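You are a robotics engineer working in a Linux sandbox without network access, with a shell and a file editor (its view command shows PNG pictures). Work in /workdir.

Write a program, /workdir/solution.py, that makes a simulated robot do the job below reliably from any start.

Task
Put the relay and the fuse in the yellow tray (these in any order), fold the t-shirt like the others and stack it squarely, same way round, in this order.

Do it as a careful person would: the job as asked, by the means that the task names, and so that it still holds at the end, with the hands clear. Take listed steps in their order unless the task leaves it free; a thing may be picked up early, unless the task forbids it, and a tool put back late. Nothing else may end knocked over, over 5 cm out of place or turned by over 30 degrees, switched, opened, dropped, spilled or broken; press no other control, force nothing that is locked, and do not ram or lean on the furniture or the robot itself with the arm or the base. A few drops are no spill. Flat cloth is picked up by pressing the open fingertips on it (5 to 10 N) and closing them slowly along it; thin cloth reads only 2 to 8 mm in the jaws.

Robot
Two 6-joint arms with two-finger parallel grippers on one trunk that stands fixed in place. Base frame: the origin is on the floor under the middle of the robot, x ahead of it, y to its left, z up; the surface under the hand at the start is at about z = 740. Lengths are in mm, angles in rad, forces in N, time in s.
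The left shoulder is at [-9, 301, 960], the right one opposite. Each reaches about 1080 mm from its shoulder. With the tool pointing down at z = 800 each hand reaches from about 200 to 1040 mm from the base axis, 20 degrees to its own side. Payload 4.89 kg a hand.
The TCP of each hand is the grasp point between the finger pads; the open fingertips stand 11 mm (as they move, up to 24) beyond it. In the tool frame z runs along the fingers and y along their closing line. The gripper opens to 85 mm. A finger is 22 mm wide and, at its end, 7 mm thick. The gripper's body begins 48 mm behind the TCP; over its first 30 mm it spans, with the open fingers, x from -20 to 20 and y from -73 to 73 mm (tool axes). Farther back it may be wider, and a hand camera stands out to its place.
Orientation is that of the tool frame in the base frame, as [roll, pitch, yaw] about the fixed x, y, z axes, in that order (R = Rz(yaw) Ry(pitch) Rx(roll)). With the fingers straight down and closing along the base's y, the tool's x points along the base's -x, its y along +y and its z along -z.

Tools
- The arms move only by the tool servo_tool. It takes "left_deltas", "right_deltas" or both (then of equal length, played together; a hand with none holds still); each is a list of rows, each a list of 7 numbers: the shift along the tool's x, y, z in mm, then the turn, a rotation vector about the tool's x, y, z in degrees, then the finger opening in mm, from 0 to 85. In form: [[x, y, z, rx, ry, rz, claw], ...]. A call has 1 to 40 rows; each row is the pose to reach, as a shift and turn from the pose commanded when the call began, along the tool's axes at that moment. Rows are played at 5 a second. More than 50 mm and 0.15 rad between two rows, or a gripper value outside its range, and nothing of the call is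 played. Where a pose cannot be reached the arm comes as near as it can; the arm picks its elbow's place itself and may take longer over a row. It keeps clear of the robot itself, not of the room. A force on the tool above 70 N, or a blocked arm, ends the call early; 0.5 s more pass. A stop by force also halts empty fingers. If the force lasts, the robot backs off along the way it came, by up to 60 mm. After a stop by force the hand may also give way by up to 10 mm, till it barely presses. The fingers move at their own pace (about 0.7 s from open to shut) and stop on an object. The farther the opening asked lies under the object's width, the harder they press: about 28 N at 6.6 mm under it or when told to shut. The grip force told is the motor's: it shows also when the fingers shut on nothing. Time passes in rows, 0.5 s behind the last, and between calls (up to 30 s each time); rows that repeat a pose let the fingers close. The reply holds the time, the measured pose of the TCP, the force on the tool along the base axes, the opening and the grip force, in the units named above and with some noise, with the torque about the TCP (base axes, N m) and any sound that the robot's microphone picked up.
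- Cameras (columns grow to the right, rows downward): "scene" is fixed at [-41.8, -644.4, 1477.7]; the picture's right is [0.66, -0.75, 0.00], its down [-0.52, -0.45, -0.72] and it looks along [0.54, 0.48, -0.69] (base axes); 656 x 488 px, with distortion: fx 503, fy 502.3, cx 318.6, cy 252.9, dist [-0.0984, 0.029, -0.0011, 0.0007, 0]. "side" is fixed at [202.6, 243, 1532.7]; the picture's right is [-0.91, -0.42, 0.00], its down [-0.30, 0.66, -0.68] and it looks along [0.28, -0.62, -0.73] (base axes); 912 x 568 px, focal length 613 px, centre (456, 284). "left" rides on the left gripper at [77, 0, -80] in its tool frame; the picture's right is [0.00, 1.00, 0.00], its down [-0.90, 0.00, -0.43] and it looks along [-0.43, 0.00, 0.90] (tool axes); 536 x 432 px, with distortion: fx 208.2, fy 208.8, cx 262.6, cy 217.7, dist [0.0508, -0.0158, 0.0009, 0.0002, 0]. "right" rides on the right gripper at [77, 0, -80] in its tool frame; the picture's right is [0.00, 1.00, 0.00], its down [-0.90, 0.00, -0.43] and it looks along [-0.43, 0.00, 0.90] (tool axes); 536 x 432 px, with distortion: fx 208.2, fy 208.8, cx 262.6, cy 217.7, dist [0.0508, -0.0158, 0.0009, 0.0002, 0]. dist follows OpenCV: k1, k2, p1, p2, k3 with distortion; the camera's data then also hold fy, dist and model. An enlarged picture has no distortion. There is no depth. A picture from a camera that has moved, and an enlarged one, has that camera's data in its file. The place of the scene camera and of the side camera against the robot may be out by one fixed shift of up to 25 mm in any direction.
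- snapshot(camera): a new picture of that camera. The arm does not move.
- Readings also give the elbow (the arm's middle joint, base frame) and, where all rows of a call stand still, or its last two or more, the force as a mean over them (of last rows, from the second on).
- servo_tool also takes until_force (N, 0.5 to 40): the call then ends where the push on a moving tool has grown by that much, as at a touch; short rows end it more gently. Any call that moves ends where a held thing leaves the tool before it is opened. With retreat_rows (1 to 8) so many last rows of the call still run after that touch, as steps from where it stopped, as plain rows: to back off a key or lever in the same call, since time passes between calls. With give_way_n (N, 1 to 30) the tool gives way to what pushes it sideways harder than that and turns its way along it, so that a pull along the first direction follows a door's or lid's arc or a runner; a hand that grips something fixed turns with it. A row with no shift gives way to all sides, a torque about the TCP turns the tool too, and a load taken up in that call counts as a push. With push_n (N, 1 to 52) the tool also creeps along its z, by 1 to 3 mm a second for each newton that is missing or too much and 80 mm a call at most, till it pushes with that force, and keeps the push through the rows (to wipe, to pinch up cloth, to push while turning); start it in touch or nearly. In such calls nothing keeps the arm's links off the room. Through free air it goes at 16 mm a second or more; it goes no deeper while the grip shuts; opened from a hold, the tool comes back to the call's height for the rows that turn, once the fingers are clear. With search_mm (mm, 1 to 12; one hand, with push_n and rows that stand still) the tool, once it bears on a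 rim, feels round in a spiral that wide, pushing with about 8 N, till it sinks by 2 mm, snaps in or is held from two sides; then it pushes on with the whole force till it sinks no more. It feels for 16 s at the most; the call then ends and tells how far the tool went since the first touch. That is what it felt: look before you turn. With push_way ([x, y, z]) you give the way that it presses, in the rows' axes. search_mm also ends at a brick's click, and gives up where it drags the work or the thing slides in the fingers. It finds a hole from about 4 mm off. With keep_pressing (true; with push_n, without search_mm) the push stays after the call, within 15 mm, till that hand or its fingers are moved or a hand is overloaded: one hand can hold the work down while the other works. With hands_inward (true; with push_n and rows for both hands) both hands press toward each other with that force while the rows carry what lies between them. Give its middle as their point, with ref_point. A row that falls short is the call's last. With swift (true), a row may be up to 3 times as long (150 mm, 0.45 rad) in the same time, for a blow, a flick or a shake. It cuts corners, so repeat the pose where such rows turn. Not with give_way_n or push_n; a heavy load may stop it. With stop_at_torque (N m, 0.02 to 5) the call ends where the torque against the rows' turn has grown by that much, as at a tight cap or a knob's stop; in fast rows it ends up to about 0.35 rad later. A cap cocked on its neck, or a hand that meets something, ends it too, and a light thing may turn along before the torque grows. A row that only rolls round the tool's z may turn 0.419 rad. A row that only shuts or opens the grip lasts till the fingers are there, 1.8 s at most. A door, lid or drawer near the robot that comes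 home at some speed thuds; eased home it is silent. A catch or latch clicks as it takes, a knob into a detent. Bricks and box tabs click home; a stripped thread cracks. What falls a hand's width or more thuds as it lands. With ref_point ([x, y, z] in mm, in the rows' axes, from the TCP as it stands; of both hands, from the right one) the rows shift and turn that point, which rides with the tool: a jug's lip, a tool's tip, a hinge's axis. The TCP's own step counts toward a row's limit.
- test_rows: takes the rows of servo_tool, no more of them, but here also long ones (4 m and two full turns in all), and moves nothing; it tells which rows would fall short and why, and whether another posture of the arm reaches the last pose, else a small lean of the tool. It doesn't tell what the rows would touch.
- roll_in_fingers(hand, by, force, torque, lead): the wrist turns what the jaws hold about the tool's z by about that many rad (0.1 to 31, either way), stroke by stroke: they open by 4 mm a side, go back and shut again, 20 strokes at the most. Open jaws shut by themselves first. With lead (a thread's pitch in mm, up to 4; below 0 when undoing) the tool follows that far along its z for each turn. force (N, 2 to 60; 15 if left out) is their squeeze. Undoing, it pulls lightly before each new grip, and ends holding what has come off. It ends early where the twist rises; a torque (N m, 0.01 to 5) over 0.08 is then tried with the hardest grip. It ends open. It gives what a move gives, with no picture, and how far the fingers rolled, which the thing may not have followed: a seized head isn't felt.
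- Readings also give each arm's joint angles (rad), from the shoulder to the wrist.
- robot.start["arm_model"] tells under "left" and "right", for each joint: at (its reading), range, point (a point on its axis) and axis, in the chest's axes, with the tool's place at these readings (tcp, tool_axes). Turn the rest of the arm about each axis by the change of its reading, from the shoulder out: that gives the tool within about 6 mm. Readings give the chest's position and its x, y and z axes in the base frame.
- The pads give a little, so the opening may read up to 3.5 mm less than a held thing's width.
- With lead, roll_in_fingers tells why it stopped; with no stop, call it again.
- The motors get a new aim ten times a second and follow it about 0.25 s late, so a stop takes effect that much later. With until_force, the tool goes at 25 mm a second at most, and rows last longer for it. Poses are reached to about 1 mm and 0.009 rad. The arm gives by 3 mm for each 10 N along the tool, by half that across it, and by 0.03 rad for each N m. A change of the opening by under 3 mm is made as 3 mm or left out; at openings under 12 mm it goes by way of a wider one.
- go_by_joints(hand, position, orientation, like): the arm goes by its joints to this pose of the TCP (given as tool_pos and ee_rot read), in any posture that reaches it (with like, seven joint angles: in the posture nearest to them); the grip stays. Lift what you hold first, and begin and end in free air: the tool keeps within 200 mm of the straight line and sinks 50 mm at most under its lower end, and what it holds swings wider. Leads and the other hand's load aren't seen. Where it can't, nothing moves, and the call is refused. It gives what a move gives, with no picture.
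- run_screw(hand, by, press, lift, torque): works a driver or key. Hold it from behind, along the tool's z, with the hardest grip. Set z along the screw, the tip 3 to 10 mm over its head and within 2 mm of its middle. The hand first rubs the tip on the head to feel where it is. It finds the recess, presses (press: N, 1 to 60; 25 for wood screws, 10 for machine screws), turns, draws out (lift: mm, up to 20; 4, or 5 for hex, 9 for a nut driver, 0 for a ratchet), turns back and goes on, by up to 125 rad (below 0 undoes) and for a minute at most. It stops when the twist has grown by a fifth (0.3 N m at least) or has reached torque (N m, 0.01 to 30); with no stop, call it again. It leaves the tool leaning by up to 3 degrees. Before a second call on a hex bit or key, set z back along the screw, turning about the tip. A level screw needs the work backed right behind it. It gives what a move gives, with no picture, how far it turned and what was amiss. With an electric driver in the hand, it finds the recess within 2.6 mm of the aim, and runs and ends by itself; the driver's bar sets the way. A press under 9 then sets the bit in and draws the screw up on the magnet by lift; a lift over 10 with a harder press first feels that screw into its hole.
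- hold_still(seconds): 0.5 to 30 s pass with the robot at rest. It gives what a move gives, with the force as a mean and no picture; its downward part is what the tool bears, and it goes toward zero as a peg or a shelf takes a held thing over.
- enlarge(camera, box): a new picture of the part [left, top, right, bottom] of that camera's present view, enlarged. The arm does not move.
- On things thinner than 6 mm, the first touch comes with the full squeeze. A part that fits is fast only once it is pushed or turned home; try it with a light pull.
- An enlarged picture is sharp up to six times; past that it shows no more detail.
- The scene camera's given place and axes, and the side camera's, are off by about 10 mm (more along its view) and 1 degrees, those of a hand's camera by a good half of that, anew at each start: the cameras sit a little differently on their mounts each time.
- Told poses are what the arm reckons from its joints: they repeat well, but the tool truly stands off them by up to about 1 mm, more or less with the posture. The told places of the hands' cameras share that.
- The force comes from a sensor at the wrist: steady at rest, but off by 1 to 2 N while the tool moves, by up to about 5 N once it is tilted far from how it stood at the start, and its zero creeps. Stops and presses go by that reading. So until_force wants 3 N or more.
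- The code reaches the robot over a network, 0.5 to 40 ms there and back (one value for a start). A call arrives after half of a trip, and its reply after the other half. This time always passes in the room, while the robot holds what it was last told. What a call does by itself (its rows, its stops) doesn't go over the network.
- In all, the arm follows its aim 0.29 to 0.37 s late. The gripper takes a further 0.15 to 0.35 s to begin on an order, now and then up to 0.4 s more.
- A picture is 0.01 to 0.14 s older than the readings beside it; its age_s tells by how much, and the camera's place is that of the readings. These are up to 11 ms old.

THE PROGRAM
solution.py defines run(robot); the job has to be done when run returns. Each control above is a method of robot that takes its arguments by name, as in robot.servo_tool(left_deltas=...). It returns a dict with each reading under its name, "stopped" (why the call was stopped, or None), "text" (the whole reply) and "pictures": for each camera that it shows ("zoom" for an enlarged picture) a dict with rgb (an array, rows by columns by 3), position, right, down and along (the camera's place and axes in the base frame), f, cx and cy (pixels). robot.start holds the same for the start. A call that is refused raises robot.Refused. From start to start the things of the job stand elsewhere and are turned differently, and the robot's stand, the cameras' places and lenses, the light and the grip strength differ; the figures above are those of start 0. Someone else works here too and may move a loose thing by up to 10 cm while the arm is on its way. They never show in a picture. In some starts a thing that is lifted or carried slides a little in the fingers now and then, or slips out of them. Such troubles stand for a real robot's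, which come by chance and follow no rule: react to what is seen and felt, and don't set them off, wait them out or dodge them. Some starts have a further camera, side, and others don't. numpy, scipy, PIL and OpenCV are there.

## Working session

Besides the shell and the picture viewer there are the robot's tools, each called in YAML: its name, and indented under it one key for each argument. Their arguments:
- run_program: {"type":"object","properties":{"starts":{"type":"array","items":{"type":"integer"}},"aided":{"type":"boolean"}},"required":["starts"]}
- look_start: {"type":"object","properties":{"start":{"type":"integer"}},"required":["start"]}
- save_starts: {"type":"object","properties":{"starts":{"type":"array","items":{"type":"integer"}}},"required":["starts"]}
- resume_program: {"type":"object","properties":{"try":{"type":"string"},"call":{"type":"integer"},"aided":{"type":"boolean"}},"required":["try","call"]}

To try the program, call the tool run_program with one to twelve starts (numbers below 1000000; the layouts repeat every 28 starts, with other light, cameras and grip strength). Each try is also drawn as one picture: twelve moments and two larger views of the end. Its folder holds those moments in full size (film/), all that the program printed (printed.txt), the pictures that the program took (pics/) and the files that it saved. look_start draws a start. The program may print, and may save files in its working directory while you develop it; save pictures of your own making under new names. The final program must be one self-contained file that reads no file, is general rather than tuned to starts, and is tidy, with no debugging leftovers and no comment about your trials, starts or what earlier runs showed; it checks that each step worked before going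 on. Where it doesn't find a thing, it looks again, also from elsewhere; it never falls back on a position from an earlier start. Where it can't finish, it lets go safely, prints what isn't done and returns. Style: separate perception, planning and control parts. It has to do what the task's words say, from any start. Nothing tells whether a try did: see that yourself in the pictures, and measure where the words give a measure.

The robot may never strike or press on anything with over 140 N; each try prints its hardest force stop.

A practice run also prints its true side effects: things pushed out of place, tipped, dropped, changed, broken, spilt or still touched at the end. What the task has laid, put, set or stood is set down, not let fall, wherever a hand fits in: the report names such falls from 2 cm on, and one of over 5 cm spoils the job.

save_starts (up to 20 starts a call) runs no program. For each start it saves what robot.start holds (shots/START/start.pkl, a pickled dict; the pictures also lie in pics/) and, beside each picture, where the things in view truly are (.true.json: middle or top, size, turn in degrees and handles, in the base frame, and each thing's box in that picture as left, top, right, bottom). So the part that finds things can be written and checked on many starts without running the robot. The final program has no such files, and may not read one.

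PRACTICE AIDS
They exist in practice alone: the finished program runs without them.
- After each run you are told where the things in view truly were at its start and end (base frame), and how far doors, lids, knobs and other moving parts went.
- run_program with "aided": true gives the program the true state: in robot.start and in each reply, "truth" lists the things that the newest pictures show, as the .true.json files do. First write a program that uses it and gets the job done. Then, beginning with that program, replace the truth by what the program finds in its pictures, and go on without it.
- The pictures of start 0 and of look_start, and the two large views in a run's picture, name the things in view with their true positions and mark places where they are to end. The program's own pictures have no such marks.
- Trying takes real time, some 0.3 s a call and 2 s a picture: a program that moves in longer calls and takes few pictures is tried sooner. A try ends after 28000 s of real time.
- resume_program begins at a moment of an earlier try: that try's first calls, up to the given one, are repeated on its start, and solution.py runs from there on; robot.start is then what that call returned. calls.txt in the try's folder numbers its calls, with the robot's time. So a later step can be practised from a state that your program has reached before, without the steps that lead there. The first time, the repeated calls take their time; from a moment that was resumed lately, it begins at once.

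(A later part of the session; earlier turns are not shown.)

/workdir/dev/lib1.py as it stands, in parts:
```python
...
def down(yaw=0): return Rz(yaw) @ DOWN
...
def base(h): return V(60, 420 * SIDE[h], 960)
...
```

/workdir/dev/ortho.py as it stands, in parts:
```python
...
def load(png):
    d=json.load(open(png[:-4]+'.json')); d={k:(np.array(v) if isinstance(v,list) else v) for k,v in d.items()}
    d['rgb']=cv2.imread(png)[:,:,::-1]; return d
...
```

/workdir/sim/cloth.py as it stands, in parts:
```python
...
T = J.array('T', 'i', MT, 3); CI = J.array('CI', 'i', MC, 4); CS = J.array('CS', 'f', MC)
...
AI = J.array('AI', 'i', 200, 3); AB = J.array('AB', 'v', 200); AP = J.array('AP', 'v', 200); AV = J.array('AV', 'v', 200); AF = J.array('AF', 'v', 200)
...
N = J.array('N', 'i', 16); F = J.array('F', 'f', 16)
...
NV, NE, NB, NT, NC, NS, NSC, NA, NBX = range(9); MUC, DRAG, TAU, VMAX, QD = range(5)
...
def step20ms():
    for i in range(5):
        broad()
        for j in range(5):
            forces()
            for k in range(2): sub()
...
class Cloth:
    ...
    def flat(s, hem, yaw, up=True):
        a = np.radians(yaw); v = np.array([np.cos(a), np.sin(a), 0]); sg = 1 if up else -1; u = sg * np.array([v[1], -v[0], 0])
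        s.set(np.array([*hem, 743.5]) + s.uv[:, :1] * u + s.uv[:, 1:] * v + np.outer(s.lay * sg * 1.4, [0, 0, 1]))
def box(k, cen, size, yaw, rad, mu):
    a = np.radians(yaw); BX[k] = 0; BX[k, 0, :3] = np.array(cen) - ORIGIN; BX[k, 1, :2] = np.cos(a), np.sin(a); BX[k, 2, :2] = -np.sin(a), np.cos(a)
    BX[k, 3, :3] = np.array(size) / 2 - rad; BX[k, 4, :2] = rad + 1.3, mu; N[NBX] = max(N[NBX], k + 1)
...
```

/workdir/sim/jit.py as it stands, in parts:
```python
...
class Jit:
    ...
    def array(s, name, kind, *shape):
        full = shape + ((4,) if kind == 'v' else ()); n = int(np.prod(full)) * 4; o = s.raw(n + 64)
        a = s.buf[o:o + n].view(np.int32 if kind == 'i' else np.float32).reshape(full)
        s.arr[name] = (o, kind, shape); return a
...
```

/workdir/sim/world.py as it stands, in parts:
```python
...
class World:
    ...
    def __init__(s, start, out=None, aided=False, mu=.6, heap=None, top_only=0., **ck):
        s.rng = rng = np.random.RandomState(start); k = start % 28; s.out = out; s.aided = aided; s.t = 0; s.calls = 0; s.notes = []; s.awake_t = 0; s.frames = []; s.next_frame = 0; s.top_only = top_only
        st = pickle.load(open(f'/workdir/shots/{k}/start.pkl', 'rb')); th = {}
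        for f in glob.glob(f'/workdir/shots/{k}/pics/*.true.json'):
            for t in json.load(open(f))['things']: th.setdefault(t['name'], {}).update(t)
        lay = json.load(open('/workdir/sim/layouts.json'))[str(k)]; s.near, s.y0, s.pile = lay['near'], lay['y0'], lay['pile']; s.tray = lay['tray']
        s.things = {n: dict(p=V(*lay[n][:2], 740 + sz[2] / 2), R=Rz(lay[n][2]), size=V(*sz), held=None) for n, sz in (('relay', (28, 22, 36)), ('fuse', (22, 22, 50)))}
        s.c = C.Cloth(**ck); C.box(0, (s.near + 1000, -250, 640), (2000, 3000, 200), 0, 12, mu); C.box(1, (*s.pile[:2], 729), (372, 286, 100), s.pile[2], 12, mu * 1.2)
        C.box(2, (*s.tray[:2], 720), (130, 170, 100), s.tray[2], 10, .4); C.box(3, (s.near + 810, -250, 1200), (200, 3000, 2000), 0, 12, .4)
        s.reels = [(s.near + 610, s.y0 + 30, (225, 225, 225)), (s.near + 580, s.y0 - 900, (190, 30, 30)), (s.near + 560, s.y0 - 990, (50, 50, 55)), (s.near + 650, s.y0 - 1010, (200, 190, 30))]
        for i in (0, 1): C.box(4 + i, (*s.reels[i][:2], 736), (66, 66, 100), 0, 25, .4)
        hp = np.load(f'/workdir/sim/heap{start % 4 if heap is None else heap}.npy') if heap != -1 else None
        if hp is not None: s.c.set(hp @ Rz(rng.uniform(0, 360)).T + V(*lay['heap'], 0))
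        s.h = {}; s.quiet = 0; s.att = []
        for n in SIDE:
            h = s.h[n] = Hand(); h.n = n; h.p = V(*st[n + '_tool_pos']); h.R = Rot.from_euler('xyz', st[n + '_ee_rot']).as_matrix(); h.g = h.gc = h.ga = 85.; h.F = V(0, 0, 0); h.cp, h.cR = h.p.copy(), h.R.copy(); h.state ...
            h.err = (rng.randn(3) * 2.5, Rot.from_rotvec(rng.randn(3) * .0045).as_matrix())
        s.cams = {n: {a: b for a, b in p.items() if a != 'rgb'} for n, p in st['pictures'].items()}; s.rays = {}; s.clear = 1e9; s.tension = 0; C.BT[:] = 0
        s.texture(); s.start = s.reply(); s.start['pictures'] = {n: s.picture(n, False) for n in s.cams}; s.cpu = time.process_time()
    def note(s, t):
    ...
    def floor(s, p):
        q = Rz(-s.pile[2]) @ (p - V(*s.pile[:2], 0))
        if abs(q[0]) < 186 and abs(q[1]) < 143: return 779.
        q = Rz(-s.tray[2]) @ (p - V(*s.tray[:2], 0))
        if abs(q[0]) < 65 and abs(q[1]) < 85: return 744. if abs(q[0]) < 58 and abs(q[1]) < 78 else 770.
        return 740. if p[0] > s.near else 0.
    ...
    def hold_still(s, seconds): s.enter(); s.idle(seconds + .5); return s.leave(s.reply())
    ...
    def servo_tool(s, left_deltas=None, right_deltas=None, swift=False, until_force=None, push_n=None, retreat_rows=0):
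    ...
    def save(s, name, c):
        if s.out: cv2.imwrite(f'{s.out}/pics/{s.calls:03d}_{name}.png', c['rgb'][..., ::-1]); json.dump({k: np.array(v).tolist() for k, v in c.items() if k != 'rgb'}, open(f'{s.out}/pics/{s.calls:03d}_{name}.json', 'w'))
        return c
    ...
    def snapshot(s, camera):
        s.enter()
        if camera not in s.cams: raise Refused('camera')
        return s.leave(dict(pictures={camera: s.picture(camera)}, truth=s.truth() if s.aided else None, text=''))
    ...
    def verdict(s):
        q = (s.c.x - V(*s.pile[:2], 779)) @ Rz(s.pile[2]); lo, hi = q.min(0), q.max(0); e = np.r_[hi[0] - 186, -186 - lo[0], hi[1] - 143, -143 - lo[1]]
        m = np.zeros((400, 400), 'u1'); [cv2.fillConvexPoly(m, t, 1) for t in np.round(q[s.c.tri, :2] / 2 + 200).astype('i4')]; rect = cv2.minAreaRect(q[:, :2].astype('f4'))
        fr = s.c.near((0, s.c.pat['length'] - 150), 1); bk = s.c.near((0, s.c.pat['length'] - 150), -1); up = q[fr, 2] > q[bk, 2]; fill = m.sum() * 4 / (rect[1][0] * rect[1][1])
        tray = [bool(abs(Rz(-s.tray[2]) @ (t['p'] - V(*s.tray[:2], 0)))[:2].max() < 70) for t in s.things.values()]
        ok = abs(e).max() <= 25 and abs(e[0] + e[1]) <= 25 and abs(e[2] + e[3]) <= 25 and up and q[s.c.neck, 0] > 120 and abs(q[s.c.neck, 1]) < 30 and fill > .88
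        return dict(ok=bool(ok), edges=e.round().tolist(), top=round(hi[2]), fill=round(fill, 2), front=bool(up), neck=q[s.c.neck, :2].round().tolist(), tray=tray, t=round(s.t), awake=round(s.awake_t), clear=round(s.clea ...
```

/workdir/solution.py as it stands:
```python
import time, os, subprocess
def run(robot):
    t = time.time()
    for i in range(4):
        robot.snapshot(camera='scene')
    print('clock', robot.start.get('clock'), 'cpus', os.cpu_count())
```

```bash
mkdir -p /workdir/src; cd /workdir/src; cat > a_head.py <<'E'
"""Puts the relay and the fuse in the tray, then folds the T-shirt and stacks it on the pile."""
import itertools
from collections import namedtuple

import cv2
import numpy as np
from scipy import ndimage
from scipy.optimize import least_squares
from scipy.spatial.transform import Rotation

# Lengths are in mm, angles in degrees, forces in N, all in the base frame.
TABLE = 740.0
HANDS = ('left', 'right')
SIDE = {'left': 1, 'right': -1}
OTHER = {'left': 'right', 'right': 'left'}
UP = np.array([0.0, 0.0, 1.0])
norm = np.linalg.norm


class Trouble(Exception):
    """A step did not work out."""


def vec(*values):
    return np.array(values, float)


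def unit(v):
    return v / np.maximum(norm(v, axis=-1, keepdims=True), 1e-9)


def way(angle):
    """Level unit vector at an angle from the x axis."""
    return vec(np.cos(np.radians(angle)), np.sin(np.radians(angle)))


def angle_of(v):
    return np.degrees(np.arctan2(v[..., 1], v[..., 0]))


def wrap(angle, period=360.0):
    return (angle + period / 2) % period - period / 2


def across(v):
    """A level vector turned a quarter turn to the left."""
    return vec(-v[1], v[0])


def at(xy, z):
    return vec(xy[0], xy[1], z)

E
cat > c_kin.py <<'E'

# ======================================================================================
# Planning: arm geometry and paths
# ======================================================================================
# A hand's pose is [x, y, z, yaw, lean x, lean y, gap]. At yaw 0 the fingers close along y; the
# lean is the level direction in which the fingers point, scaled by their angle from straight down.
YAW, LEAN, GAP = 3, slice(4, 6), 6
FINGERS_DOWN = np.diag([-1.0, 1.0, -1.0])


def pose(xy, z, yaw, gap, lean=(0.0, 0.0)):
    return vec(xy[0], xy[1], z, yaw, lean[0], lean[1], gap)


def shifted(p, dz=0.0, gap=None, xy=None):
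    q = p.copy()
    q[2] += dz
    if gap is not None:
        q[GAP] = gap
    if xy is not None:
        q[:2] = xy
    return q


def lean_rotation(lean):
    return Rotation.from_rotvec(np.c_[lean[:, 1], -lean[:, 0], np.zeros(len(lean))], degrees=True)


def tool_axes(poses):
    spin = Rotation.from_rotvec(np.outer(poses[:, YAW], UP), degrees=True)
    return (lean_rotation(poses[:, LEAN]) * spin).as_matrix() @ FINGERS_DOWN


def fingertip(gap):
    """How far the fingertips stand beyond the TCP."""
    return 24.0 - 13.0 * (gap / 85.0) ** 2


class Arm:
    """Closed-form geometry of one arm."""
    UPPER, FORE, OFFSET, WRIST, HAND = 425.0, 392.0, 134.0, 100.0, 242.0
    NEAREST, FARTHEST, SPIN = 245.0, 800.0, 163.0
    RADII = vec(62, 60, 45, 44, 44, 44, 22, 16, 16)

    def __init__(self, name, start):
        self.name, self.side = name, SIDE[name]
        self.base = vec(*start['chest position']) + start['arm_model'][name]['point'][0]

    def heading(self, point):
        d = point[..., :2] - self.base[:2]
        return angle_of(d) + self.side * np.degrees(np.arcsin(np.minimum(1, self.OFFSET / norm(d, axis=-1))))

    def wrist(self, points, pointing):
        """The wrist's two joints, the arm's level direction and the link between the joints."""
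        outer = points - self.HAND * pointing
        a = np.radians(self.heading(outer))
        ahead = np.stack([np.cos(a), np.sin(a), 0 * a], -1)
        link = unit(np.cross(pointing, np.cross(UP, ahead)))
        return outer - self.WRIST * link, outer, ahead, link

    def stretch(self, points, lean):
        """Distance from the shoulder to the wrist."""
        tilt = np.radians(norm(lean, axis=-1, keepdims=True))
        pointing = np.concatenate([unit(lean) * np.sin(tilt), -np.cos(tilt)], -1)
        inner, _, ahead, _ = self.wrist(points, pointing)
        d = inner - self.base
        out = (d * ahead).sum(-1)
        return np.where((out < 120) & (d[..., 2] < 350), out, np.hypot(out, d[..., 2]))

    def leaned(self, poses):
        """The poses with as much more lean along the arm as it takes to reach them."""
        extra = np.arange(-50.0, 101.0, 2.0)
        a = np.radians(self.heading(poses))
        ahead = np.c_[np.cos(a), np.sin(a)]
        leans = poses[:, None, LEAN] + extra[:, None] * ahead[:, None]
        length = self.stretch(poses[:, None, :3], leans)
        miss = np.maximum(np.maximum(length - self.FARTHEST, self.NEAREST - length), 0)
        out = poses.copy()
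        out[:, LEAN] = leans[np.arange(len(poses)), np.argmin(10 * miss + abs(extra), 1)]
        return out

    def shape(self, poses):
        """Room left to the arm's limits at each pose, and its links as line segments."""
        axes, p = tool_axes(poses), poses[:, :3]
        x, y, z = axes[..., 0], axes[..., 1], axes[..., 2]
        inner, outer, ahead, link = self.wrist(p, z)
        out, rise = ((inner - self.base) * ahead).sum(1), inner[:, 2] - self.base[2]
        length = np.hypot(out, rise)
        bend = np.clip((self.UPPER ** 2 + length ** 2 - self.FORE ** 2) / (2 * self.UPPER * length), -1, 1)
        lift = (np.arctan2(rise, out) + np.arccos(bend))[:, None]
        elbow = self.base + self.UPPER * (np.cos(lift) * ahead + np.sin(lift) * UP)
        inward = -self.side * np.cross(UP, ahead)
        spin = np.degrees(np.arctan2(-(y * link).sum(1), -(x * link).sum(1)))
        turned = poses[:, YAW] - angle_of(ahead)
        spin = turned + wrap(spin - turned)
        back = elbow + 138 * inward
        trunk = np.maximum(self.side * back[:, 1] - 170, back[:, 0] - 60)
        room = np.min([self.FARTHEST + 8 - length, length - self.NEAREST + 30, 3 * (self.SPIN - abs(spin)), trunk], 0)
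        half = poses[:, GAP, None]
        links = [(self.base + 138 * inward, back), (back, elbow), (elbow, inner - 127 * inward),
                 (inner - 165 * inward, inner - 30 * inward), (inner - 30 * link, outer - 30 * link),
                 (outer - 25 * z, p - 85 * z), (p + 77 * x - 12 * y - 90 * z, p + 77 * x + 12 * y - 90 * z)]
        links += [(p + s * (0.3 * half + 30) * y - 45 * z, p + s * (half / 2 + 2) * y + 6 * z) for s in (1, -1)]
        return room, np.stack([np.stack(ends, 1) for ends in links], 1)

    def pose_of(self, position, axes, gap):
        pointing = axes[:, 2]
        lean = unit(pointing[:2]) * np.degrees(np.arctan2(norm(pointing[:2]), -pointing[2]))
        level = lean_rotation(lean[None]).as_matrix()[0].T @ axes @ FINGERS_DOWN
        heading = self.heading(position - self.HAND * pointing)
        return pose(position, position[2], heading + wrap(angle_of(level[:, 0]) - heading), gap, lean)


def link_distance(first, second):
    """Least gap between the links of two arms, pose by pose."""
    a, b = first[:, :, None], second[:, None]
    u, v, w = a[..., 1, :] - a[..., 0, :], b[..., 1, :] - b[..., 0, :], a[..., 0, :] - b[..., 0, :]
    uu, uv, vv, uw, vw = ((i * j).sum(-1) for i, j in ((u, u), (u, v), (v, v), (u, w), (v, w)))
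    s = np.clip((uv * vw - vv * uw) / (uu * vv - uv * uv + 1e-6), 0, 1)
    t = np.clip((uv * s + vw) / vv, 0, 1)
    s = np.clip((uv * t - uw) / uu, 0, 1)
    gaps = norm(w + s[..., None] * u - t[..., None] * v, axis=-1) - Arm.RADII[:, None] - Arm.RADII
    return gaps.min((1, 2))


def spare_room(arms, paths):
    """Least room to any limit or to the other arm along paths of equal length; below 0 is no good."""
    (room_l, links_l), (room_r, links_r) = (arms[h].shape(paths[h]) for h in HANDS)
    low = min((links[:, 2:7, :, 2].min(2) - Arm.RADII[2:7]).min() for links in (links_l, links_r)) - TABLE - 22
    return min(room_l.min() + 40 * (room_l.min() > 0), room_r.min() + 40 * (room_r.min() > 0), 3 * low,
               link_distance(links_l, links_r).min() - 25)


def densify(arms, waypoints, step=12.0):
    """Closely spaced, reachable poses through waypoints that both hands pass together."""
    count = max(len(w) for w in waypoints.values())
    full = {h: np.array(list(w) + [w[-1]] * (count - len(w))) for h, w in waypoints.items()}
    scale = vec(1, 1, 1, 4, 4, 4, 0.3)
    lengths = np.max([norm(np.diff(w, axis=0) * scale, axis=1) for w in full.values()], 0)
    marks = [i + np.arange(n) / n for i, n in enumerate(np.maximum(1, np.ceil(lengths / step)).astype(int))]
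    marks = np.concatenate(marks + [[count - 1]])
    return {h: arms[h].leaned(np.stack([np.interp(marks, np.arange(count), c) for c in w.T], 1))
            for h, w in full.items()}


def timed(paths, speed, turn_rate=95.0, ramp=0.5):
    """Poses a fifth of a second apart along dense paths, easing in and out."""
    spans = np.max([np.maximum(norm(np.diff(p[:, :3], axis=0), axis=1) / speed,
                               norm(np.diff(p[:, 3:6], axis=0), axis=1) / turn_rate) for p in paths.values()], 0)
    clock = np.r_[0, np.cumsum(np.maximum(spans, 1e-4))]
    count = max(1, int(np.ceil((clock[-1] + min(ramp, clock[-1])) / 0.2)))
    middles = (np.arange(count) + 0.5) * 0.2
    pace = np.minimum(1, np.minimum(middles, middles[::-1]) / ramp)
    marks = np.cumsum(pace) / pace.sum() * clock[-1]
    return {h: np.stack([np.interp(marks, clock, c) for c in p.T], 1) for h, p in paths.items()}

E
cat > e_ctl.py <<'E'

# ======================================================================================
# Control
# ======================================================================================
class Hands:
    """Moves both hands and keeps track of where they were told to be."""

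    def __init__(self, robot):
        self.robot, self.reading = robot, robot.start
        self.arms = {h: Arm(h, robot.start) for h in HANDS}
        self.pose = {h: self.measured(h, min(85.0, robot.start[h + '_finger_gap'])) for h in HANDS}

    def measured(self, hand, gap):
        axes = Rotation.from_euler('xyz', self.reading[hand + '_ee_rot']).as_matrix()
        return self.arms[hand].pose_of(vec(*self.reading[hand + '_tool_pos']), axes, gap)

    def gap(self, hand):
        return self.reading[hand + '_finger_gap']

    def force(self, hand):
        return vec(*self.reading[hand + '_contact_force'])

    def play(self, rows, **options):
        """Plays poses at five a second. Returns why the robot stopped early, or None."""
        count = len(next(iter(rows.values())))
        for first in range(0, count, 40):
            arguments, swift = dict(options), False
            for hand, poses in rows.items():
                poses = np.vstack([self.pose[hand], poses[first:first + 40]])
                axes = tool_axes(poses)
                turns = Rotation.from_matrix(axes[0].T @ axes)
                swift |= norm(np.diff(poses[:, :3], axis=0), axis=1).max() > 49
                swift |= (turns[:-1].inv() * turns[1:]).magnitude().max() > 0.147
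                arguments[hand + '_deltas'] = np.c_[(poses[1:, :3] - poses[0, :3]) @ axes[0],
                                                    turns[1:].as_rotvec(degrees=True), poses[1:, GAP]].tolist()
            if swift:
                arguments['swift'] = True
            self.reading = self.robot.servo_tool(**arguments)
            why = self.reading['stopped'] or ('out of reach' if 'out of reach' in self.reading['text'] else None)
            for hand, poses in rows.items():
                goal = poses[first:first + 40][-1]
                gap = goal[GAP] if not why or self.pose[hand][GAP] == goal[GAP] else self.gap(hand)
                seen = self.measured(hand, gap)
                self.pose[hand] = seen if why or norm(seen[:3] - goal[:3]) > 15 else goal.copy()
            if why:
                return why
        return None

    def path(self, goals, speed, start=None):
        """Rows from the present poses through the waypoints, checked for reach and clearance."""
        start = start or self.pose
        dense = densify(self.arms, {h: [start[h]] + list(goals.get(h, [])) for h in HANDS})
        if spare_room(self.arms, {h: p[2::3] if len(p) > 3 else p for h, p in dense.items()}) < -12:
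            raise Trouble('the arms have no room for a move')
        return timed({h: dense[h] for h in goals}, speed)

    def run(self, *stages, **options):
        """Plays stages of rows as one move; a hand that a stage leaves out holds still in it."""
        last = dict(self.pose)
        rows = {h: [] for stage in stages for h in stage}
        for stage in stages:
            count = len(next(iter(stage.values())))
            for hand in rows:
                rows[hand] += list(stage.get(hand, [last[hand]] * count))
                last[hand] = rows[hand][-1]
        why = self.play({h: np.array(r) for h, r in rows.items()}, **options)
        if why:
            raise Trouble('a move was cut short: %s' % why)

    def move(self, goals, speed=650.0):
        self.run(self.path(goals, speed))

    def wait(self, seconds):
        self.reading = self.robot.hold_still(seconds=seconds)

    def picture(self, hand):
        return self.robot.snapshot(camera=hand)['pictures'][hand]

E
cat > x5.py <<'E'

import time
LOG = open('log.txt', 'a')
def log(*a): print(*a, file=LOG, flush=True)
class X(Hands):
    t0 = time.time(); n = 0
    def say(s, tag):
        o = s.reading
        log(f"[t={o['clock']:.1f} real={time.time()-s.t0:.0f}] {tag}:", *[f"{h[0].upper()} {[round(x) for x in o[h+'_tool_pos']]} F{o[h+'_contact_force']} g{o[h+'_finger_gap']}" for h in HANDS])
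    def snap(s, *cams):
        for c in cams:
            if c not in s.robot.start['pictures']: continue
            for t in s.robot.snapshot(camera=c).get('truth') or []:
                if t['name'] == 'orange t-shirt': s.T = t
        s.oc = np.array(s.T['own_corners'], float); s.neck = vec(*s.T['neck'])
        log('    ', s.oc.astype(int).tolist(), s.neck, 'top', s.T['top_z'], 'open', s.T.get('lies_open'))
    def lookpose(s, h, xy, z=1180):
        p = pose(xy, z, 0, 85); p[YAW] = np.clip(s.arms[h].heading(p), -25, 25); return p
    def look(s):
        s.move({h: [shifted(s.pose[h], max(0, 900 - s.pose[h][2])), s.lookpose(h, s.mid + (-70, SIDE[h] * 170))] for h in HANDS}); s.say('look'); s.snap('left', 'right')
    def spot(s, h, xy, close, gap, thick=4, floor=TABLE, prefer=0):
        """table pinch pose; close = angle of the closing line or None"""
        arm = s.arms[h]; p = pose(xy, floor + thick - 2 + fingertip(gap), 0, gap); hd = arm.heading(p)
        p[YAW] = hd if close is None else hd + prefer + wrap(close - 90 - hd - prefer, 180)
        q = arm.leaned(p[None])[0]; t = norm(q[LEAN])
        if t > 1:
            q[YAW] = hd; q[2] = floor + thick - 2 + fingertip(gap) * np.cos(np.radians(t)) + 11 * np.sin(np.radians(t)); log('lean', h, q.round())
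        return q
    def pinch(s, spots, snap=True):
        s.move({h: [shifted(s.pose[h], max(0, 880 - s.pose[h][2])), shifted(p, 110), shifted(p, 35)] for h, p in spots.items()})
        if snap: s.snap(*spots)
        s.run({h: [shifted(p, 15), shifted(p, 3), p] for h, p in spots.items()}); s.say('down')
        s.run({h: [shifted(p, fingertip(p[GAP] * k) - fingertip(p[GAP]), p[GAP] * k) for k in (.75, .5, .25, 0)] + [shifted(p, fingertip(0) - fingertip(p[GAP]) + .2 * k, 0) for k in range(1, 5)] for h, p in spots.items()}); s.say('pinched')
    def release(s, hands, gap=45, back=None):
        P = {h: s.pose[h] for h in hands}; back = back or {}
        s.run({h: [shifted(p, .2 * k, gap) for k in range(1, 5)] + [shifted(p, z, gap, p[:2] + np.array(back.get(h, (0, 0))) * min(1, z / 40)) for z in (20, 55, 95)] for h, p in P.items()}); s.say('released')
    def goto(s, goals, speed):
        """goals: hand -> list of (xy, z[, yaw])"""
        out = {}
        for h, ws in goals.items():
            out[h] = []; yaw = s.pose[h][YAW]
            for w in ws:
                yaw = w[2] if len(w) > 2 else yaw; out[h].append(pose(w[0], w[1], yaw, s.pose[h][GAP]))
        return out
    def go(s, *legs):
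        st = dict(s.pose); stages = []
        for goals, speed in legs:
            saved, s.pose = s.pose, st; g = s.goto(goals, speed); s.pose = saved
            r = s.path(g, speed, st); stages.append(r); st = {**st, **{h: v[-1] for h, v in r.items()}}
        s.run(*stages)
    def lay_tip(s, h):
        """hang, then drag so that the low end trails on the mat"""
        sg = SIDE[h]; tip = s.mid + (0, -sg * 60); yaw = s.arms[h].heading(tip)
        s.go(({h: [(s.pose[h][:2], 1000), (tip, 1560, yaw)]}, 600)); s.say('hung'); s.snap(OTHER[h], 'side')
        s.go(({h: [(tip + (0, sg * 40), 1450), (tip + (0, sg * 330), 1180)]}, 350)); s.say('tip laid'); s.snap(OTHER[h], 'scene')
    def take(s, h, k, gap=50):
        c = s.oc[k]; d = unit(s.pose[OTHER[h]][:2] - c[:2]); s.pinch({h: s.spot(h, c[:2] + 22 * d, angle_of(d) + 90, gap)})
    def drape(s, span, depth, end, d, turn=0, drag=60, zend=775):
        """both hands: lift, stretch, lay down while moving along d; ends with the held line at end"""
        e = way(90 + turn); off = {h: SIDE[h] * span / 2 * e for h in HANDS}; hgt = depth + 40
        start = end - d * min(depth + drag, 600); start[0] = np.clip(start[0], 400, s.near + 600)
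        now = s.pose['left'][:2] - s.pose['right'][:2]; rot = wrap(90 + turn - angle_of(now)); yaw = {h: np.clip(s.pose[h][YAW] + rot, s.arms[h].heading(end) - 110, s.arms[h].heading(end) + 110) for h in HANDS}
        mid = (s.pose['left'][:2] + s.pose['right'][:2]) / 2; mid = .6 * mid + .4 * start; zmid = max(TABLE + .7 * hgt, (s.pose['left'][2] + s.pose['right'][2]) / 2)
        s.go(({h: [(mid + .9 * SIDE[h] * span / 2 * way(90 + turn - rot / 2), zmid, (yaw[h] + s.pose[h][YAW]) / 2), (start + off[h], TABLE + hgt + 24, yaw[h])] for h in HANDS}, 500)); s.say('stretched'); s.snap('side', 'scene')
        s.go(({h: [(start + .25 * (end - start) + off[h], TABLE + .75 * depth), (end - d * 60 + off[h], TABLE + 75), (end + off[h], zend)] for h in HANDS}, 380)); s.say('draped')
        s.release(HANDS, back={h: 25 * d for h in HANDS}); s.look()
    def pair(s, a, b, inset_a, inset_b, gap=45, close=None):
        pts = sorted([a[:2] + inset_a, b[:2] + inset_b], key=lambda p: -p[1]); c = angle_of(pts[0] - pts[1]) if close is None else close
        s.pinch({h: s.spot(h, p, c, gap) for h, p in zip(HANDS, pts)}); return norm(pts[0] - pts[1])
    def hemhem(s, d):
        H1, H2, S1, S2 = s.oc[:, :2]; e = unit(H2 - H1); v = across(e); v *= np.sign(v @ (s.neck[:2] - H1)); log('hem', norm(H2 - H1))
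        s.pair(H1, H2, 32 * e + 18 * v, -32 * e + 18 * v)
        s.drape(min(norm(H2 - H1), 470) - 75, 590, vec(s.near + (640 if d > 0 else 40), s.mid[1]), vec(d, 0))
    def frame(s):
        H1, H2, S1, S2 = s.oc[:, :2]; o = (H1 + H2) / 2; v = unit(s.neck[:2] - o); u = across(v) * np.sign(across(v)[1])
        s.w = norm(H1 - H2) / 2; s.L = norm(s.neck[:2] - o) + 15; s.o, s.u, s.v = o, u, v
        log('frame', [(round((p - o) @ u), round((p - o) @ v)) for p in (H1, H2, S1, S2, s.neck[:2])]); s.W = lambda a, b: o + a * u + b * v
    def arc(s, p, q, hgt, zend=778):
        return [(p + (q - p) * (1 - np.cos(a)) / 2, 766 + hgt * np.sin(a) + (zend - 766) * a / np.pi) for a in np.linspace(0, np.pi, 9)[1:]]
    def mirror(s, p, sg): return p - 2 * (((p - s.o) @ s.u) - sg * 138) * s.u
    def flap2(s, sg, edge):
        S = max(s.oc[2:, :2], key=lambda p: sg * (p @ s.u)); ins = 8 if edge else 22
        pts = [s.W(sg * (s.w - ins), 35), S - sg * s.u * (ins + 18) - s.v * 30]; far = int(pts[1][0] > pts[0][0]); hs = ('left', 'right') if (sg > 0) == (far == 0) else ('right', 'left')
        hs = ('right', 'left') if far == 0 else ('left', 'right')
        s.pinch({h: s.spot(h, p, angle_of(s.u) + (0 if edge else 90), 45) for h, p in zip(hs, pts)})
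        s.go(({h: s.arc(p, s.mirror(p, sg), .75 * abs(((p - s.o) @ s.u) - sg * 138)) for h, p in zip(hs, pts)}, 250)); s.say('flap'); s.release(hs); s.look()
    def flaps1(s, edge):
        ins = 8 if edge else 22; pts = {h: s.W(SIDE[h] * (s.w - ins), 70) for h in HANDS}
        for h in HANDS:
            S = max(s.oc[2:, :2], key=lambda p: SIDE[h] * (p @ s.u)); p = S - SIDE[h] * s.u * (ins + 18) - s.v * 45
            s.pinch({h: s.spot(h, p, angle_of(s.u) + (0 if edge else 90), 45)})
            q = s.mirror(p, SIDE[h]); s.go(({h: s.arc(p, q, .75 * norm(p - q) / 2), OTHER[h]: [(s.mid + (-70, -SIDE[h] * 330), 1100)]}, 300)); s.release([h]); s.look()
        s.pinch({h: s.spot(h, s.oc[:2, :2][np.argmax(SIDE[h] * s.oc[:2, :2] @ s.u)] - SIDE[h] * ins * s.u + 35 * s.v, angle_of(s.u) + (0 if edge else 90), 45) for h in HANDS})
        s.go(({h: s.arc(s.pose[h][:2], s.W(SIDE[h] * 75, 35), 65) for h in HANDS}, 200)); s.say('hem flaps'); s.release(HANDS, 30); s.look()
    def cross(s, top, edge):
        f = s.L - 372; v0 = s.L - 45 if top else 25; pts = {h: s.W(SIDE[h] * (132 if edge else 108), v0) for h in HANDS}
        s.pinch({h: s.spot(h, p, angle_of(s.u) + (0 if edge else 90), 50, 6) for h, p in pts.items()})
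        s.go(({h: s.arc(p, p + 2 * (f - v0) * s.v, .7 * abs(f - v0), 790) for h, p in pts.items()}, 280)); s.say('crossed'); s.release(HANDS); s.look()
        s.cen = s.W(0, f - 186 if top else f + 186); s.bot = s.W(0, f); s.cdir = unit(s.cen - s.bot)
    def transfer(s, lift):
        p = s.cen - 138 * s.u - 15 * s.cdir; q = s.pile + (-15 * s.cdir[0], -138); d = unit(q - p)
        s.move({'left': [s.lookpose('left', s.mid + (-70, 200), 1200)]})
        s.pinch({'right': s.spot('right', p, angle_of(s.u), 70, 8)})
        s.go(({'right': [(p + d * 30, 766 + lift), (p + .5 * (q - p), 790 + lift)]}, 200)); s.say('half way'); s.snap('left', 'scene', 'side')
        s.go(({'right': [(q - 80 * d, 825), (q, 815)]}, 200)); s.say('there'); s.release(['right'], 60)
        s.move({'right': [s.lookpose('right', s.pile - (60, 0), 1100)]}); s.snap('right', 'scene', 'side')
LANES = {22: (240, 255, 'a', 1, 'two', 0, 1, 70), 18: (290, 205, 'a', 1, 'one', 1, 1, 130), 6: (190, 205, 'g', 1, 'two', 1, 1, 70),
         16: (390, 205, 'd', -1, 'two', 0, 0, 70), 24: (190, 205, 't', 1, 'one', 0, 1, 70), 23: (390, 205, 'a', -1, 'one', 1, 1, 130)}
def run(robot):
    s = X(robot); s.T = [t for t in robot.start['truth'] if t['name'] == 'orange t-shirt'][0]; s.snap(); c = vec(*s.T['centre'])
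    key = {(635, 249): 22, (626, 283): 18, (530, 181): 6, (715, 296): 16, (652, 241): 24, (506, 242): 23}[tuple(round(x) for x in robot.start['left_tool_pos'][:2])]
    s.near, y0, route, d, flaps, edge, top, lift = LANES[key]; s.mid = vec(s.near + 340, y0 - 420); s.pile = vec(s.near + 250, y0 - 850)
    if s.near < 200: s.near = 230
    try:
        s.move({'left': [s.lookpose('left', s.mid + (-60, 260), 1150)]})
        if route == 't':
            p = pose(c[:2] + .45 * (vec(*s.T.get('corners', [c] * 3)[2]) - c)[:2], s.T['top_z'] - 23, 0, 60); s.pinch({'right': p}); s.lay_tip('right')
            k = int(np.argmax(norm(s.oc[:, :2] - s.pose['right'][:2], axis=1))); s.take('left', k); s.release(['right'])
            s.move({'right': [s.lookpose('right', s.mid + (-60, -300), 1150)]}); s.lay_tip('left')
            j = int(np.argmax(norm(s.oc[:, :2] - s.pose['left'][:2], axis=1))); s.take('right', j); log('corners', k, j)
        else:
            u = unit((c - s.oc[3])[:2]); s.pinch({'right': s.spot('right', s.oc[3][:2] + 14 * u, angle_of(u) + 90, 60)}); s.lay_tip('right')
            j, k = 3, 2 if route == 'a' else 0; s.take('left', k)
        if min(s.gap(h) for h in HANDS) < 1: log('missed'); return
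        if {j, k} == {2, 3}: s.drape(630, 490, vec(s.near + 60, s.mid[1]), vec(-1, 0))
        else:
            s.drape(670, 450, vec(s.near + 90, s.mid[1]), vec(-1, 0)); sl = max(j, k); fr = 5 - sl; H = s.oc[min(j, k), :2]; A, B, N = s.oc[sl, :2], s.oc[fr, :2], s.neck[:2]
            if route == 'd':
                e = unit(B - H); n = across(e) * np.sign(across(e) @ (N - H)); sp = s.pair(H, B, 30 * e + 15 * n, -25 * e + 25 * n); s.drape(sp - 15, 660, vec(s.near + 20, s.mid[1]), vec(-1, 0))
                s.frame(); return
            e = unit(B - A); n = across(e) * np.sign(across(e) @ (H - A)); sp = s.pair(A, B, 85 * e - 20 * n, -85 * e - 20 * n); s.drape(sp - 30, 540, vec(s.near + 80, s.mid[1]), vec(-1, 0))
        if route == 'a' or norm(s.oc[2] - s.oc[3]) < 600: s.hemhem(d if route == 'a' else -1)
        s.frame()
        if s.w < 190 or s.L < 480: log('not flat'); return
        if flaps == 'two': s.flap2(1, edge); s.flap2(-1, edge)
        else: s.flaps1(edge)
        s.cross(top, edge); s.transfer(lift)
    except Trouble as e:
        import traceback; log('TROUBLE', e, traceback.format_exc()[-900:], s.reading['text'][-300:]); s.say('end'); s.snap('left', 'right', 'scene')
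E
cat a_head.py c_kin.py e_ctl.py x5.py > ../solution.py; cd ../sim; python3 - <<'E'
s=open('world.py').read()
s=s.replace("        s.h = {}; s.quiet = 0;","""        if heap == 9:
            x = s.c.x; d = (x[s.c.corners[3]] - x.mean(0))
        s.h = {}; s.quiet = 0;""") if 0 else s
open('world.py','w').write(s)
import numpy as np, cloth
c=cloth.Cloth()
for k in range(4):
    x=np.load(f'heap{k}.npy'); print(x[c.corners].round().tolist())
E
time python3 run.py ../solution.py 22,18 aided=1 heap=2; cat /tmp/s/22/log.txt | cut -c1-200 | tail -30
```

```text
[[-33.0, 28.0, 746.0], [-24.0, -15.0, 744.0], [14.0, 60.0, 741.0], [9.0, -150.0, 741.0]]
[[-43.0, 30.0, 744.0], [-94.0, -9.0, 751.0], [87.0, 130.0, 741.0], [20.0, -59.0, 746.0]]
[[43.0, 71.0, 806.0], [60.0, 64.0, 812.0], [-75.0, 62.0, 741.0], [-6.0, -117.0, 741.0]]
[[-33.0, 28.0, 746.0], [-24.0, -15.0, 744.0], [14.0, 60.0, 741.0], [9.0, -150.0, 741.0]]
22: {ok: False, edges: [61.0, -43.0, 500.0, -479.0], top: 79, fill: np.float64(0.09), front: True, neck: [20.0, 591.0], tray: [False, False], t: 0, awake: 0, clear: 1000000000} real 1 [] ):
  File "/workdir/sim/run.py", line 13, in one
    g = runpy.run_path(prog, {WORLD: w}); g[init or run](w)
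                                            ~~~~~~~~~~~~~~~~^^^
  File "/tmp/prog2542.py", line 396, in run
    s = X(robot); s.T = [t for t in robot.start[truth] if t[name] == orange t-shirt][0]; s.snap(); c = vec(*s.T[centre])
  File "/tmp/prog2542.py", line 218, in __init__
    self.arms = {h: Arm(h, robot.start) for h in HANDS}
                    ~~~^^^^^^^^^^^^^^^^
  File "/tmp/prog2542.py", line 99, in __init__
    self.base = vec(*start[chest position]) + start[arm_model][name][point][0]
                     ~~~~~^^^^^^^^^^^^^^^^^^
KeyError: chest position

18: {ok: False, edges: [148.0, -146.0, 411.0, -346.0], top: 79, fill: np.float64(0.44), front: True, neck: [141.0, 283.0], tray: [False, False], t: 0, awake: 0, clear: 1000000000} real 1 [] ):
  File "/workdir/sim/run.py", line 13, in one
    g = runpy.run_path(prog, {WORLD: w}); g[init or run](w)
                                            ~~~~~~~~~~~~~~~~^^^
  File "/tmp/prog2542.py", line 396, in run
    s = X(robot); s.T = [t for t in robot.start[truth] if t[name] == orange t-shirt][0]; s.snap(); c = vec(*s.T[centre])
  File "/tmp/prog2542.py", line 218, in __init__
    self.arms = {h: Arm(h, robot.start) for h in HANDS}
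                    ~~~^^^^^^^^^^^^^^^^
  File "/tmp/prog2542.py", line 99, in __init__
    self.base = vec(*start[chest position]) + start[arm_model][name][point][0]
                     ~~~~~^^^^^^^^^^^^^^^^^^
KeyError: chest position

real	0m1.204s
user	0m1.271s
sys	0m0.367s
```

```bash
cd /workdir/sim; sed -i "s/s.texture(); s.start = s.reply();/s.texture(); s.start = s.reply(); s.start.update({k: st[k] for k in ('chest position', 'chest axes', 'arm_model')});/; s/fill=round(fill, 2)/fill=float(round(fill, 2))/" world.py; time python3 run.py ../solution.py 22,18 aided=1 heap=0; cat /tmp/s/22/log.txt | cut -c1-200 | tail -30
```

```text
22: {ok: False, edges: [-152.0, 154.0, 584.0, -228.0], top: 58, fill: 0.28, front: True, neck: [-47.0, 336.0], tray: [False, False], t: 23, awake: 23, clear: 66} real 10 [(19.0, cloth on wall), (19.4, TENSION 20), (19.4, TENSION 21), (19.5, TENSION 22), (22.3, TENSION 23), (22.4, PRESS right 42)] 
18: {ok: False, edges: [183.0, 63.0, 633.0, -261.0], top: 54, fill: 0.27, front: False, neck: [-228.0, 446.0], tray: [False, False], t: 23, awake: 23, clear: 101} real 10 [(19.0, cloth on wall), (22.1, PRESS right 46), (22.1, PRESS right 53), (22.1, PRESS right 58), (22.1, PRESS right 63), (22.1, PRESS right 68)] 
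     [[554, -138, 746], [599, -140, 744], [536, -84, 741], [738, -143, 741]] [567. -88. 792.] top 924.5446624755859 open None
     [[555, -135, 745], [599, -139, 742], [537, -84, 741], [739, -143, 741]] [572. -90. 785.] top 870.0528717041016 open None
[t=4.2 real=2] down: L [520, 95, 1150] F[0.3, 0.1, -0.4] g85.0 R [724, -140, 760] F[-0.0, 0.2, 0.4] g60.0
[t=6.4 real=3] pinched: L [520, 95, 1150] F[-0.2, -0.1, -0.6] g85.0 R [724, -140, 767] F[0.1, -0.3, -0.2] g4.0
[t=8.9 real=4] hung: L [520, 95, 1150] F[0.2, 0.2, -0.2] g85.0 R [580, -105, 1559] F[0.1, 0.2, -1.5] g4.0
     [[534, -137, 1105], [539, -151, 1193], [532, -82, 1100], [603, -103, 1554]] [ 643.  -95. 1276.] top 1561.4334716796875 open None
[t=11.6 real=5] tip laid: L [520, 95, 1150] F[-0.3, 0.1, -0.5] g85.0 R [580, -435, 1180] F[0.1, -0.0, -1.7] g4.0
     [[526, -385, 749], [516, -418, 824], [547, -361, 741], [588, -443, 1161]] [ 646. -476.  900.] top 1188.9484252929688 open None
lean left [ 556. -381.  763.  -50.    6.   -8.   50.]
     [[515, -399, 744], [518, -438, 822], [569, -363, 741], [587, -444, 1163]] [ 648. -481.  905.] top 1188.7711486816406 open None
[t=14.9 real=6] down: L [556, -381, 763] F[0.1, 0.3, 0.2] g50.0 R [580, -435, 1180] F[0.1, -0.4, -1.4] g4.0
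[t=17.1 real=7] pinched: L [556, -381, 768] F[-0.1, 0.4, 0.4] g4.0 R [580, -435, 1180] F[0.3, 0.1, -1.6] g4.0
[t=19.8 real=8] stretched: L [840, 150, 1294] F[0.1, -22.1, -1.0] g4.0 R [840, -480, 1294] F[0.6, 22.1, -0.8] g4.0
     [[855, 137, 1256], [833, -70, 1292], [886, -55, 1085], [841, -493, 1285]] [ 842. -248. 1114.] top 1317.006591796875 open None
TROUBLE a move was cut short: force Traceback (most recent call last):
  File "/tmp/prog2567.py", line 411, in run
    if {j, k} == {2, 3}: s.drape(630, 490, vec(s.near + 60, s.mid[1]), vec(-1, 0))
                         ~~~~~~~^^^^^^^^^^^^^^^^^^^^^^^^^^^^^^^^^^^^^^^^^^^^^^^^^^
  File "/tmp/prog2567.py", line 351, in drape
    s.go(({h: [(start + .25 * (end - start) + off[h], TABLE + .75 * depth), (end - d * 60 + off[h], TABLE + 75), (end + off[h], zend)] for h in HANDS}, 380)); s.say('draped')
    ~~~~^^^^^^^^^^^^^^^^^^^^^^^^^^^^^^^^^^^^^^^^^^^^^^^^^^^^^^^^^^^^^^^^^^^^^^^^^^^^^^^^^^^^^^^^^^^^^^^^^^^^^^^^^^^^^^^^^^^^^^^^^^^^^^^^^^^^^^^^^^^^^^^^^^^^^
  File "/tmp/prog2567.py", line 336, in go
    s.run(*stages)
    ~~~~~^^^^^^^^^
  File "/tmp/prog2567.py", line 276, in run
    raise Trouble('a move was cut short: %s' % why)
<run_path>.Trouble: a move was cut short: force
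 
[t=23.1 real=9] end: L [313, 150, 784] F[0.1, -22.6, 0.8] g4.0 R [313, -480, 806] F[0.8, 22.9, 0.4] g4.0
     [[300, 145, 741], [283, -88, 809], [528, -58, 742], [297, -484, 782]] [ 470. -254.  748.] top 836.7045516967773 open None
real	0m10.398s
user	0m19.516s
sys	0m0.309s
```

```bash
cd /workdir/sim; cat > mkheap2.py <<'E'
from cloth import *
c=Cloth(Lg=32); box(0,(600,-250,640),(3000,3000,200),0,10,.6); c.flat((300,-250),0)
v=c.corners[3]; N[NA]=1; AI[0]=v; AB[0]=(1,0,0,0); AP[0]=P[v]
for tg,n in (((0,0,820),120),((0,0,820),100),((30,20,500),40),((-40,30,300),40),((0,-60,160),40),((0,-190,8),60)):
    AV[0,:3]=(np.array(tg)-AP[0,:3])/(n*.02)
    for i in range(n): step20ms()
N[NA]=0
for i in range(100): step20ms()
x=c.x; x[:,:2]-=x[:,:2].mean(0); np.save(f'heap4.npy',x); print(np.ptp(x,axis=0),x[c.corners].round())
E
python3 mkheap2.py; sed -i "s/hp @ Rz(rng.uniform(0, 360)).T/hp @ Rz(rng.uniform(0, 360) if heap != 4 else 0).T/" world.py
cd ../src; python3 - <<'E'
s=open('x5.py').read()
s=s.replace("arm = s.arms[h]; p = pose(xy, floor","floor = s.floor(xy, 0); arm = s.arms[h]; p = pose(xy, floor")
s=s.replace("    def pinch(s,","    def floor(s, xy, m=70): return TABLE + 39 * bool(abs(xy[0] - s.pile[0]) < 186 + m and xy[1] < s.pile[1] + 143 + m) + 32 * bool(m and xy[1] > s.mid[1] + 300 and xy[0] > s.pile[0] - 80)\n    def pinch(s,")
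s=s.replace("s.say('stretched'); s.snap('side', 'scene')","""s.say('stretched'); s.snap('side', 'scene')
        f = (s.force('right') - s.force('left'))[:2] @ e / 2
        if f > 9: off = {h: SIDE[h] * (span / 2 - f) * e for h in HANDS}""")
s=s.replace("(end - d * 60 + off[h], TABLE + 75), (end + off[h], zend)]","(end - d * 60 + off[h], s.floor(end + off[h]) + 75), (end + off[h], s.floor(end + off[h]) + 35)]")
open('x5.py','w').write(s)
E
cat a_head.py c_kin.py e_ctl.py x5.py > ../solution.py; cd ../sim;  time python3 run.py ../solution.py 22,18,6,16,24,23 aided=1 heap=4 | cut -c1-420; grep -A8 TROUBLE /tmp/s/*/log.txt | grep -E "TROUBLE|line" | cut -c1-150
```

```text
[455.9677887  279.21701813  74.85459793] [[-168.   25.  741.]
 [  82.  -56.  745.]
 [ 104.  -16.  741.]
 [   1. -162.  741.]]
22: {ok: False, edges: [-103.0, 1.0, 683.0, -634.0], top: 420, fill: 0.0, front: False, neck: [-155.0, 577.0], tray: [False, False], t: 27, awake: 25, clear: 107} real 12 [(19.7, cloth on wall), (22.2, cloth on tray), (25.2, cloth on tray)] 
18: {ok: False, edges: [299.0, -81.0, 611.0, -342.0], top: 40, fill: 0.25, front: False, neck: [-73.0, 520.0], tray: [False, False], t: 39, awake: 35, clear: 176} real 16 [(19.4, cloth on wall), (37.5, cloth on wall), (37.9, SHORT left too far [955. -51. 830.]), (39.2, WALL right part 5)] 
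6: {ok: False, edges: [-77.0, 12.0, 698.0, -391.0], top: 35, fill: 0.1, front: False, neck: [-169.0, 512.0], tray: [False, False], t: 29, awake: 27, clear: 146} real 13 [(19.0, TENSION 20), (19.1, TENSION 21), (19.1, TENSION 22), (19.2, TENSION 23), (19.2, cloth on wall), (19.3, TENSION 24)] 
16: {ok: False, edges: [125.0, -133.0, 434.0, -263.0], top: 385, fill: 0.35, front: True, neck: [187.0, 356.0], tray: [False, False], t: 14, awake: 11, clear: 161} real 5 [(12.7, SHORT left too far [ 920. -223.  819.])] 
24: {ok: False, edges: [115.0, -229.0, 738.0, -765.0], top: 416, fill: 0.0, front: True, neck: [170.0, 731.0], tray: [False, False], t: 26, awake: 24, clear: 108} real 12 [(24.9, cloth on tray)] 
23: {ok: False, edges: [135.0, 96.0, 693.0, -280.0], top: 9, fill: 0.25, front: False, neck: [-258.0, 481.0], tray: [False, False], t: 33, awake: 28, clear: 125} real 13 [(19.7, cloth on wall)] 
/tmp/s/16/log.txt:TROUBLE a move was cut short: out of reach                              ~~~~~~^^^^^^^^^^^
/tmp/s/16/log.txt-  File "/tmp/prog2598.py", line 344, in take
/tmp/s/16/log.txt-  File "/tmp/prog2598.py", line 317, in pinch
/tmp/s/16/log.txt-  File "/tmp/prog2598.py", line 279, in move
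/tmp/s/18/log.txt:TROUBLE a move was cut short: out of reach f d > 0 else 40), s.mid[1]), vec(d, 0))
/tmp/s/18/log.txt-  File "/tmp/prog2598.py", line 355, in drape
/tmp/s/18/log.txt-  File "/tmp/prog2598.py", line 323, in release
/tmp/s/18/log.txt-  File "/tmp/prog2598.py", line 276, in run
/tmp/s/22/log.txt:TROUBLE the arms have no room for a move 361, in hemhem
/tmp/s/22/log.txt-  File "/tmp/prog2598.py", line 358, in pair
/tmp/s/22/log.txt-  File "/tmp/prog2598.py", line 317, in pinch
/tmp/s/23/log.txt:TROUBLE the arms have no room for a move .near + (640 if d > 0 else 40), s.mid[1]), vec(d, 0))
/tmp/s/23/log.txt-  File "/tmp/prog2598.py", line 351, in drape
/tmp/s/23/log.txt-  File "/tmp/prog2598.py", line 336, in go
/tmp/s/23/log.txt-  File "/tmp/prog2598.py", line 262, in path
/tmp/s/24/log.txt:TROUBLE the arms have no room for a move                             ~~~~~~^^^^^^^^^^^^
/tmp/s/24/log.txt-  File "/tmp/prog2598.py", line 344, in take
/tmp/s/24/log.txt-  File "/tmp/prog2598.py", line 317, in pinch
/tmp/s/24/log.txt-  File "/tmp/prog2598.py", line 279, in move
/tmp/s/6/log.txt:TROUBLE a move was cut short: force og2598.py", line 420, in run
/tmp/s/6/log.txt-  File "/tmp/prog2598.py", line 358, in pair
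/tmp/s/6/log.txt-  File "/tmp/prog2598.py", line 319, in pinch
real	0m37.927s
user	1m9.840s
sys	0m0.603s
```

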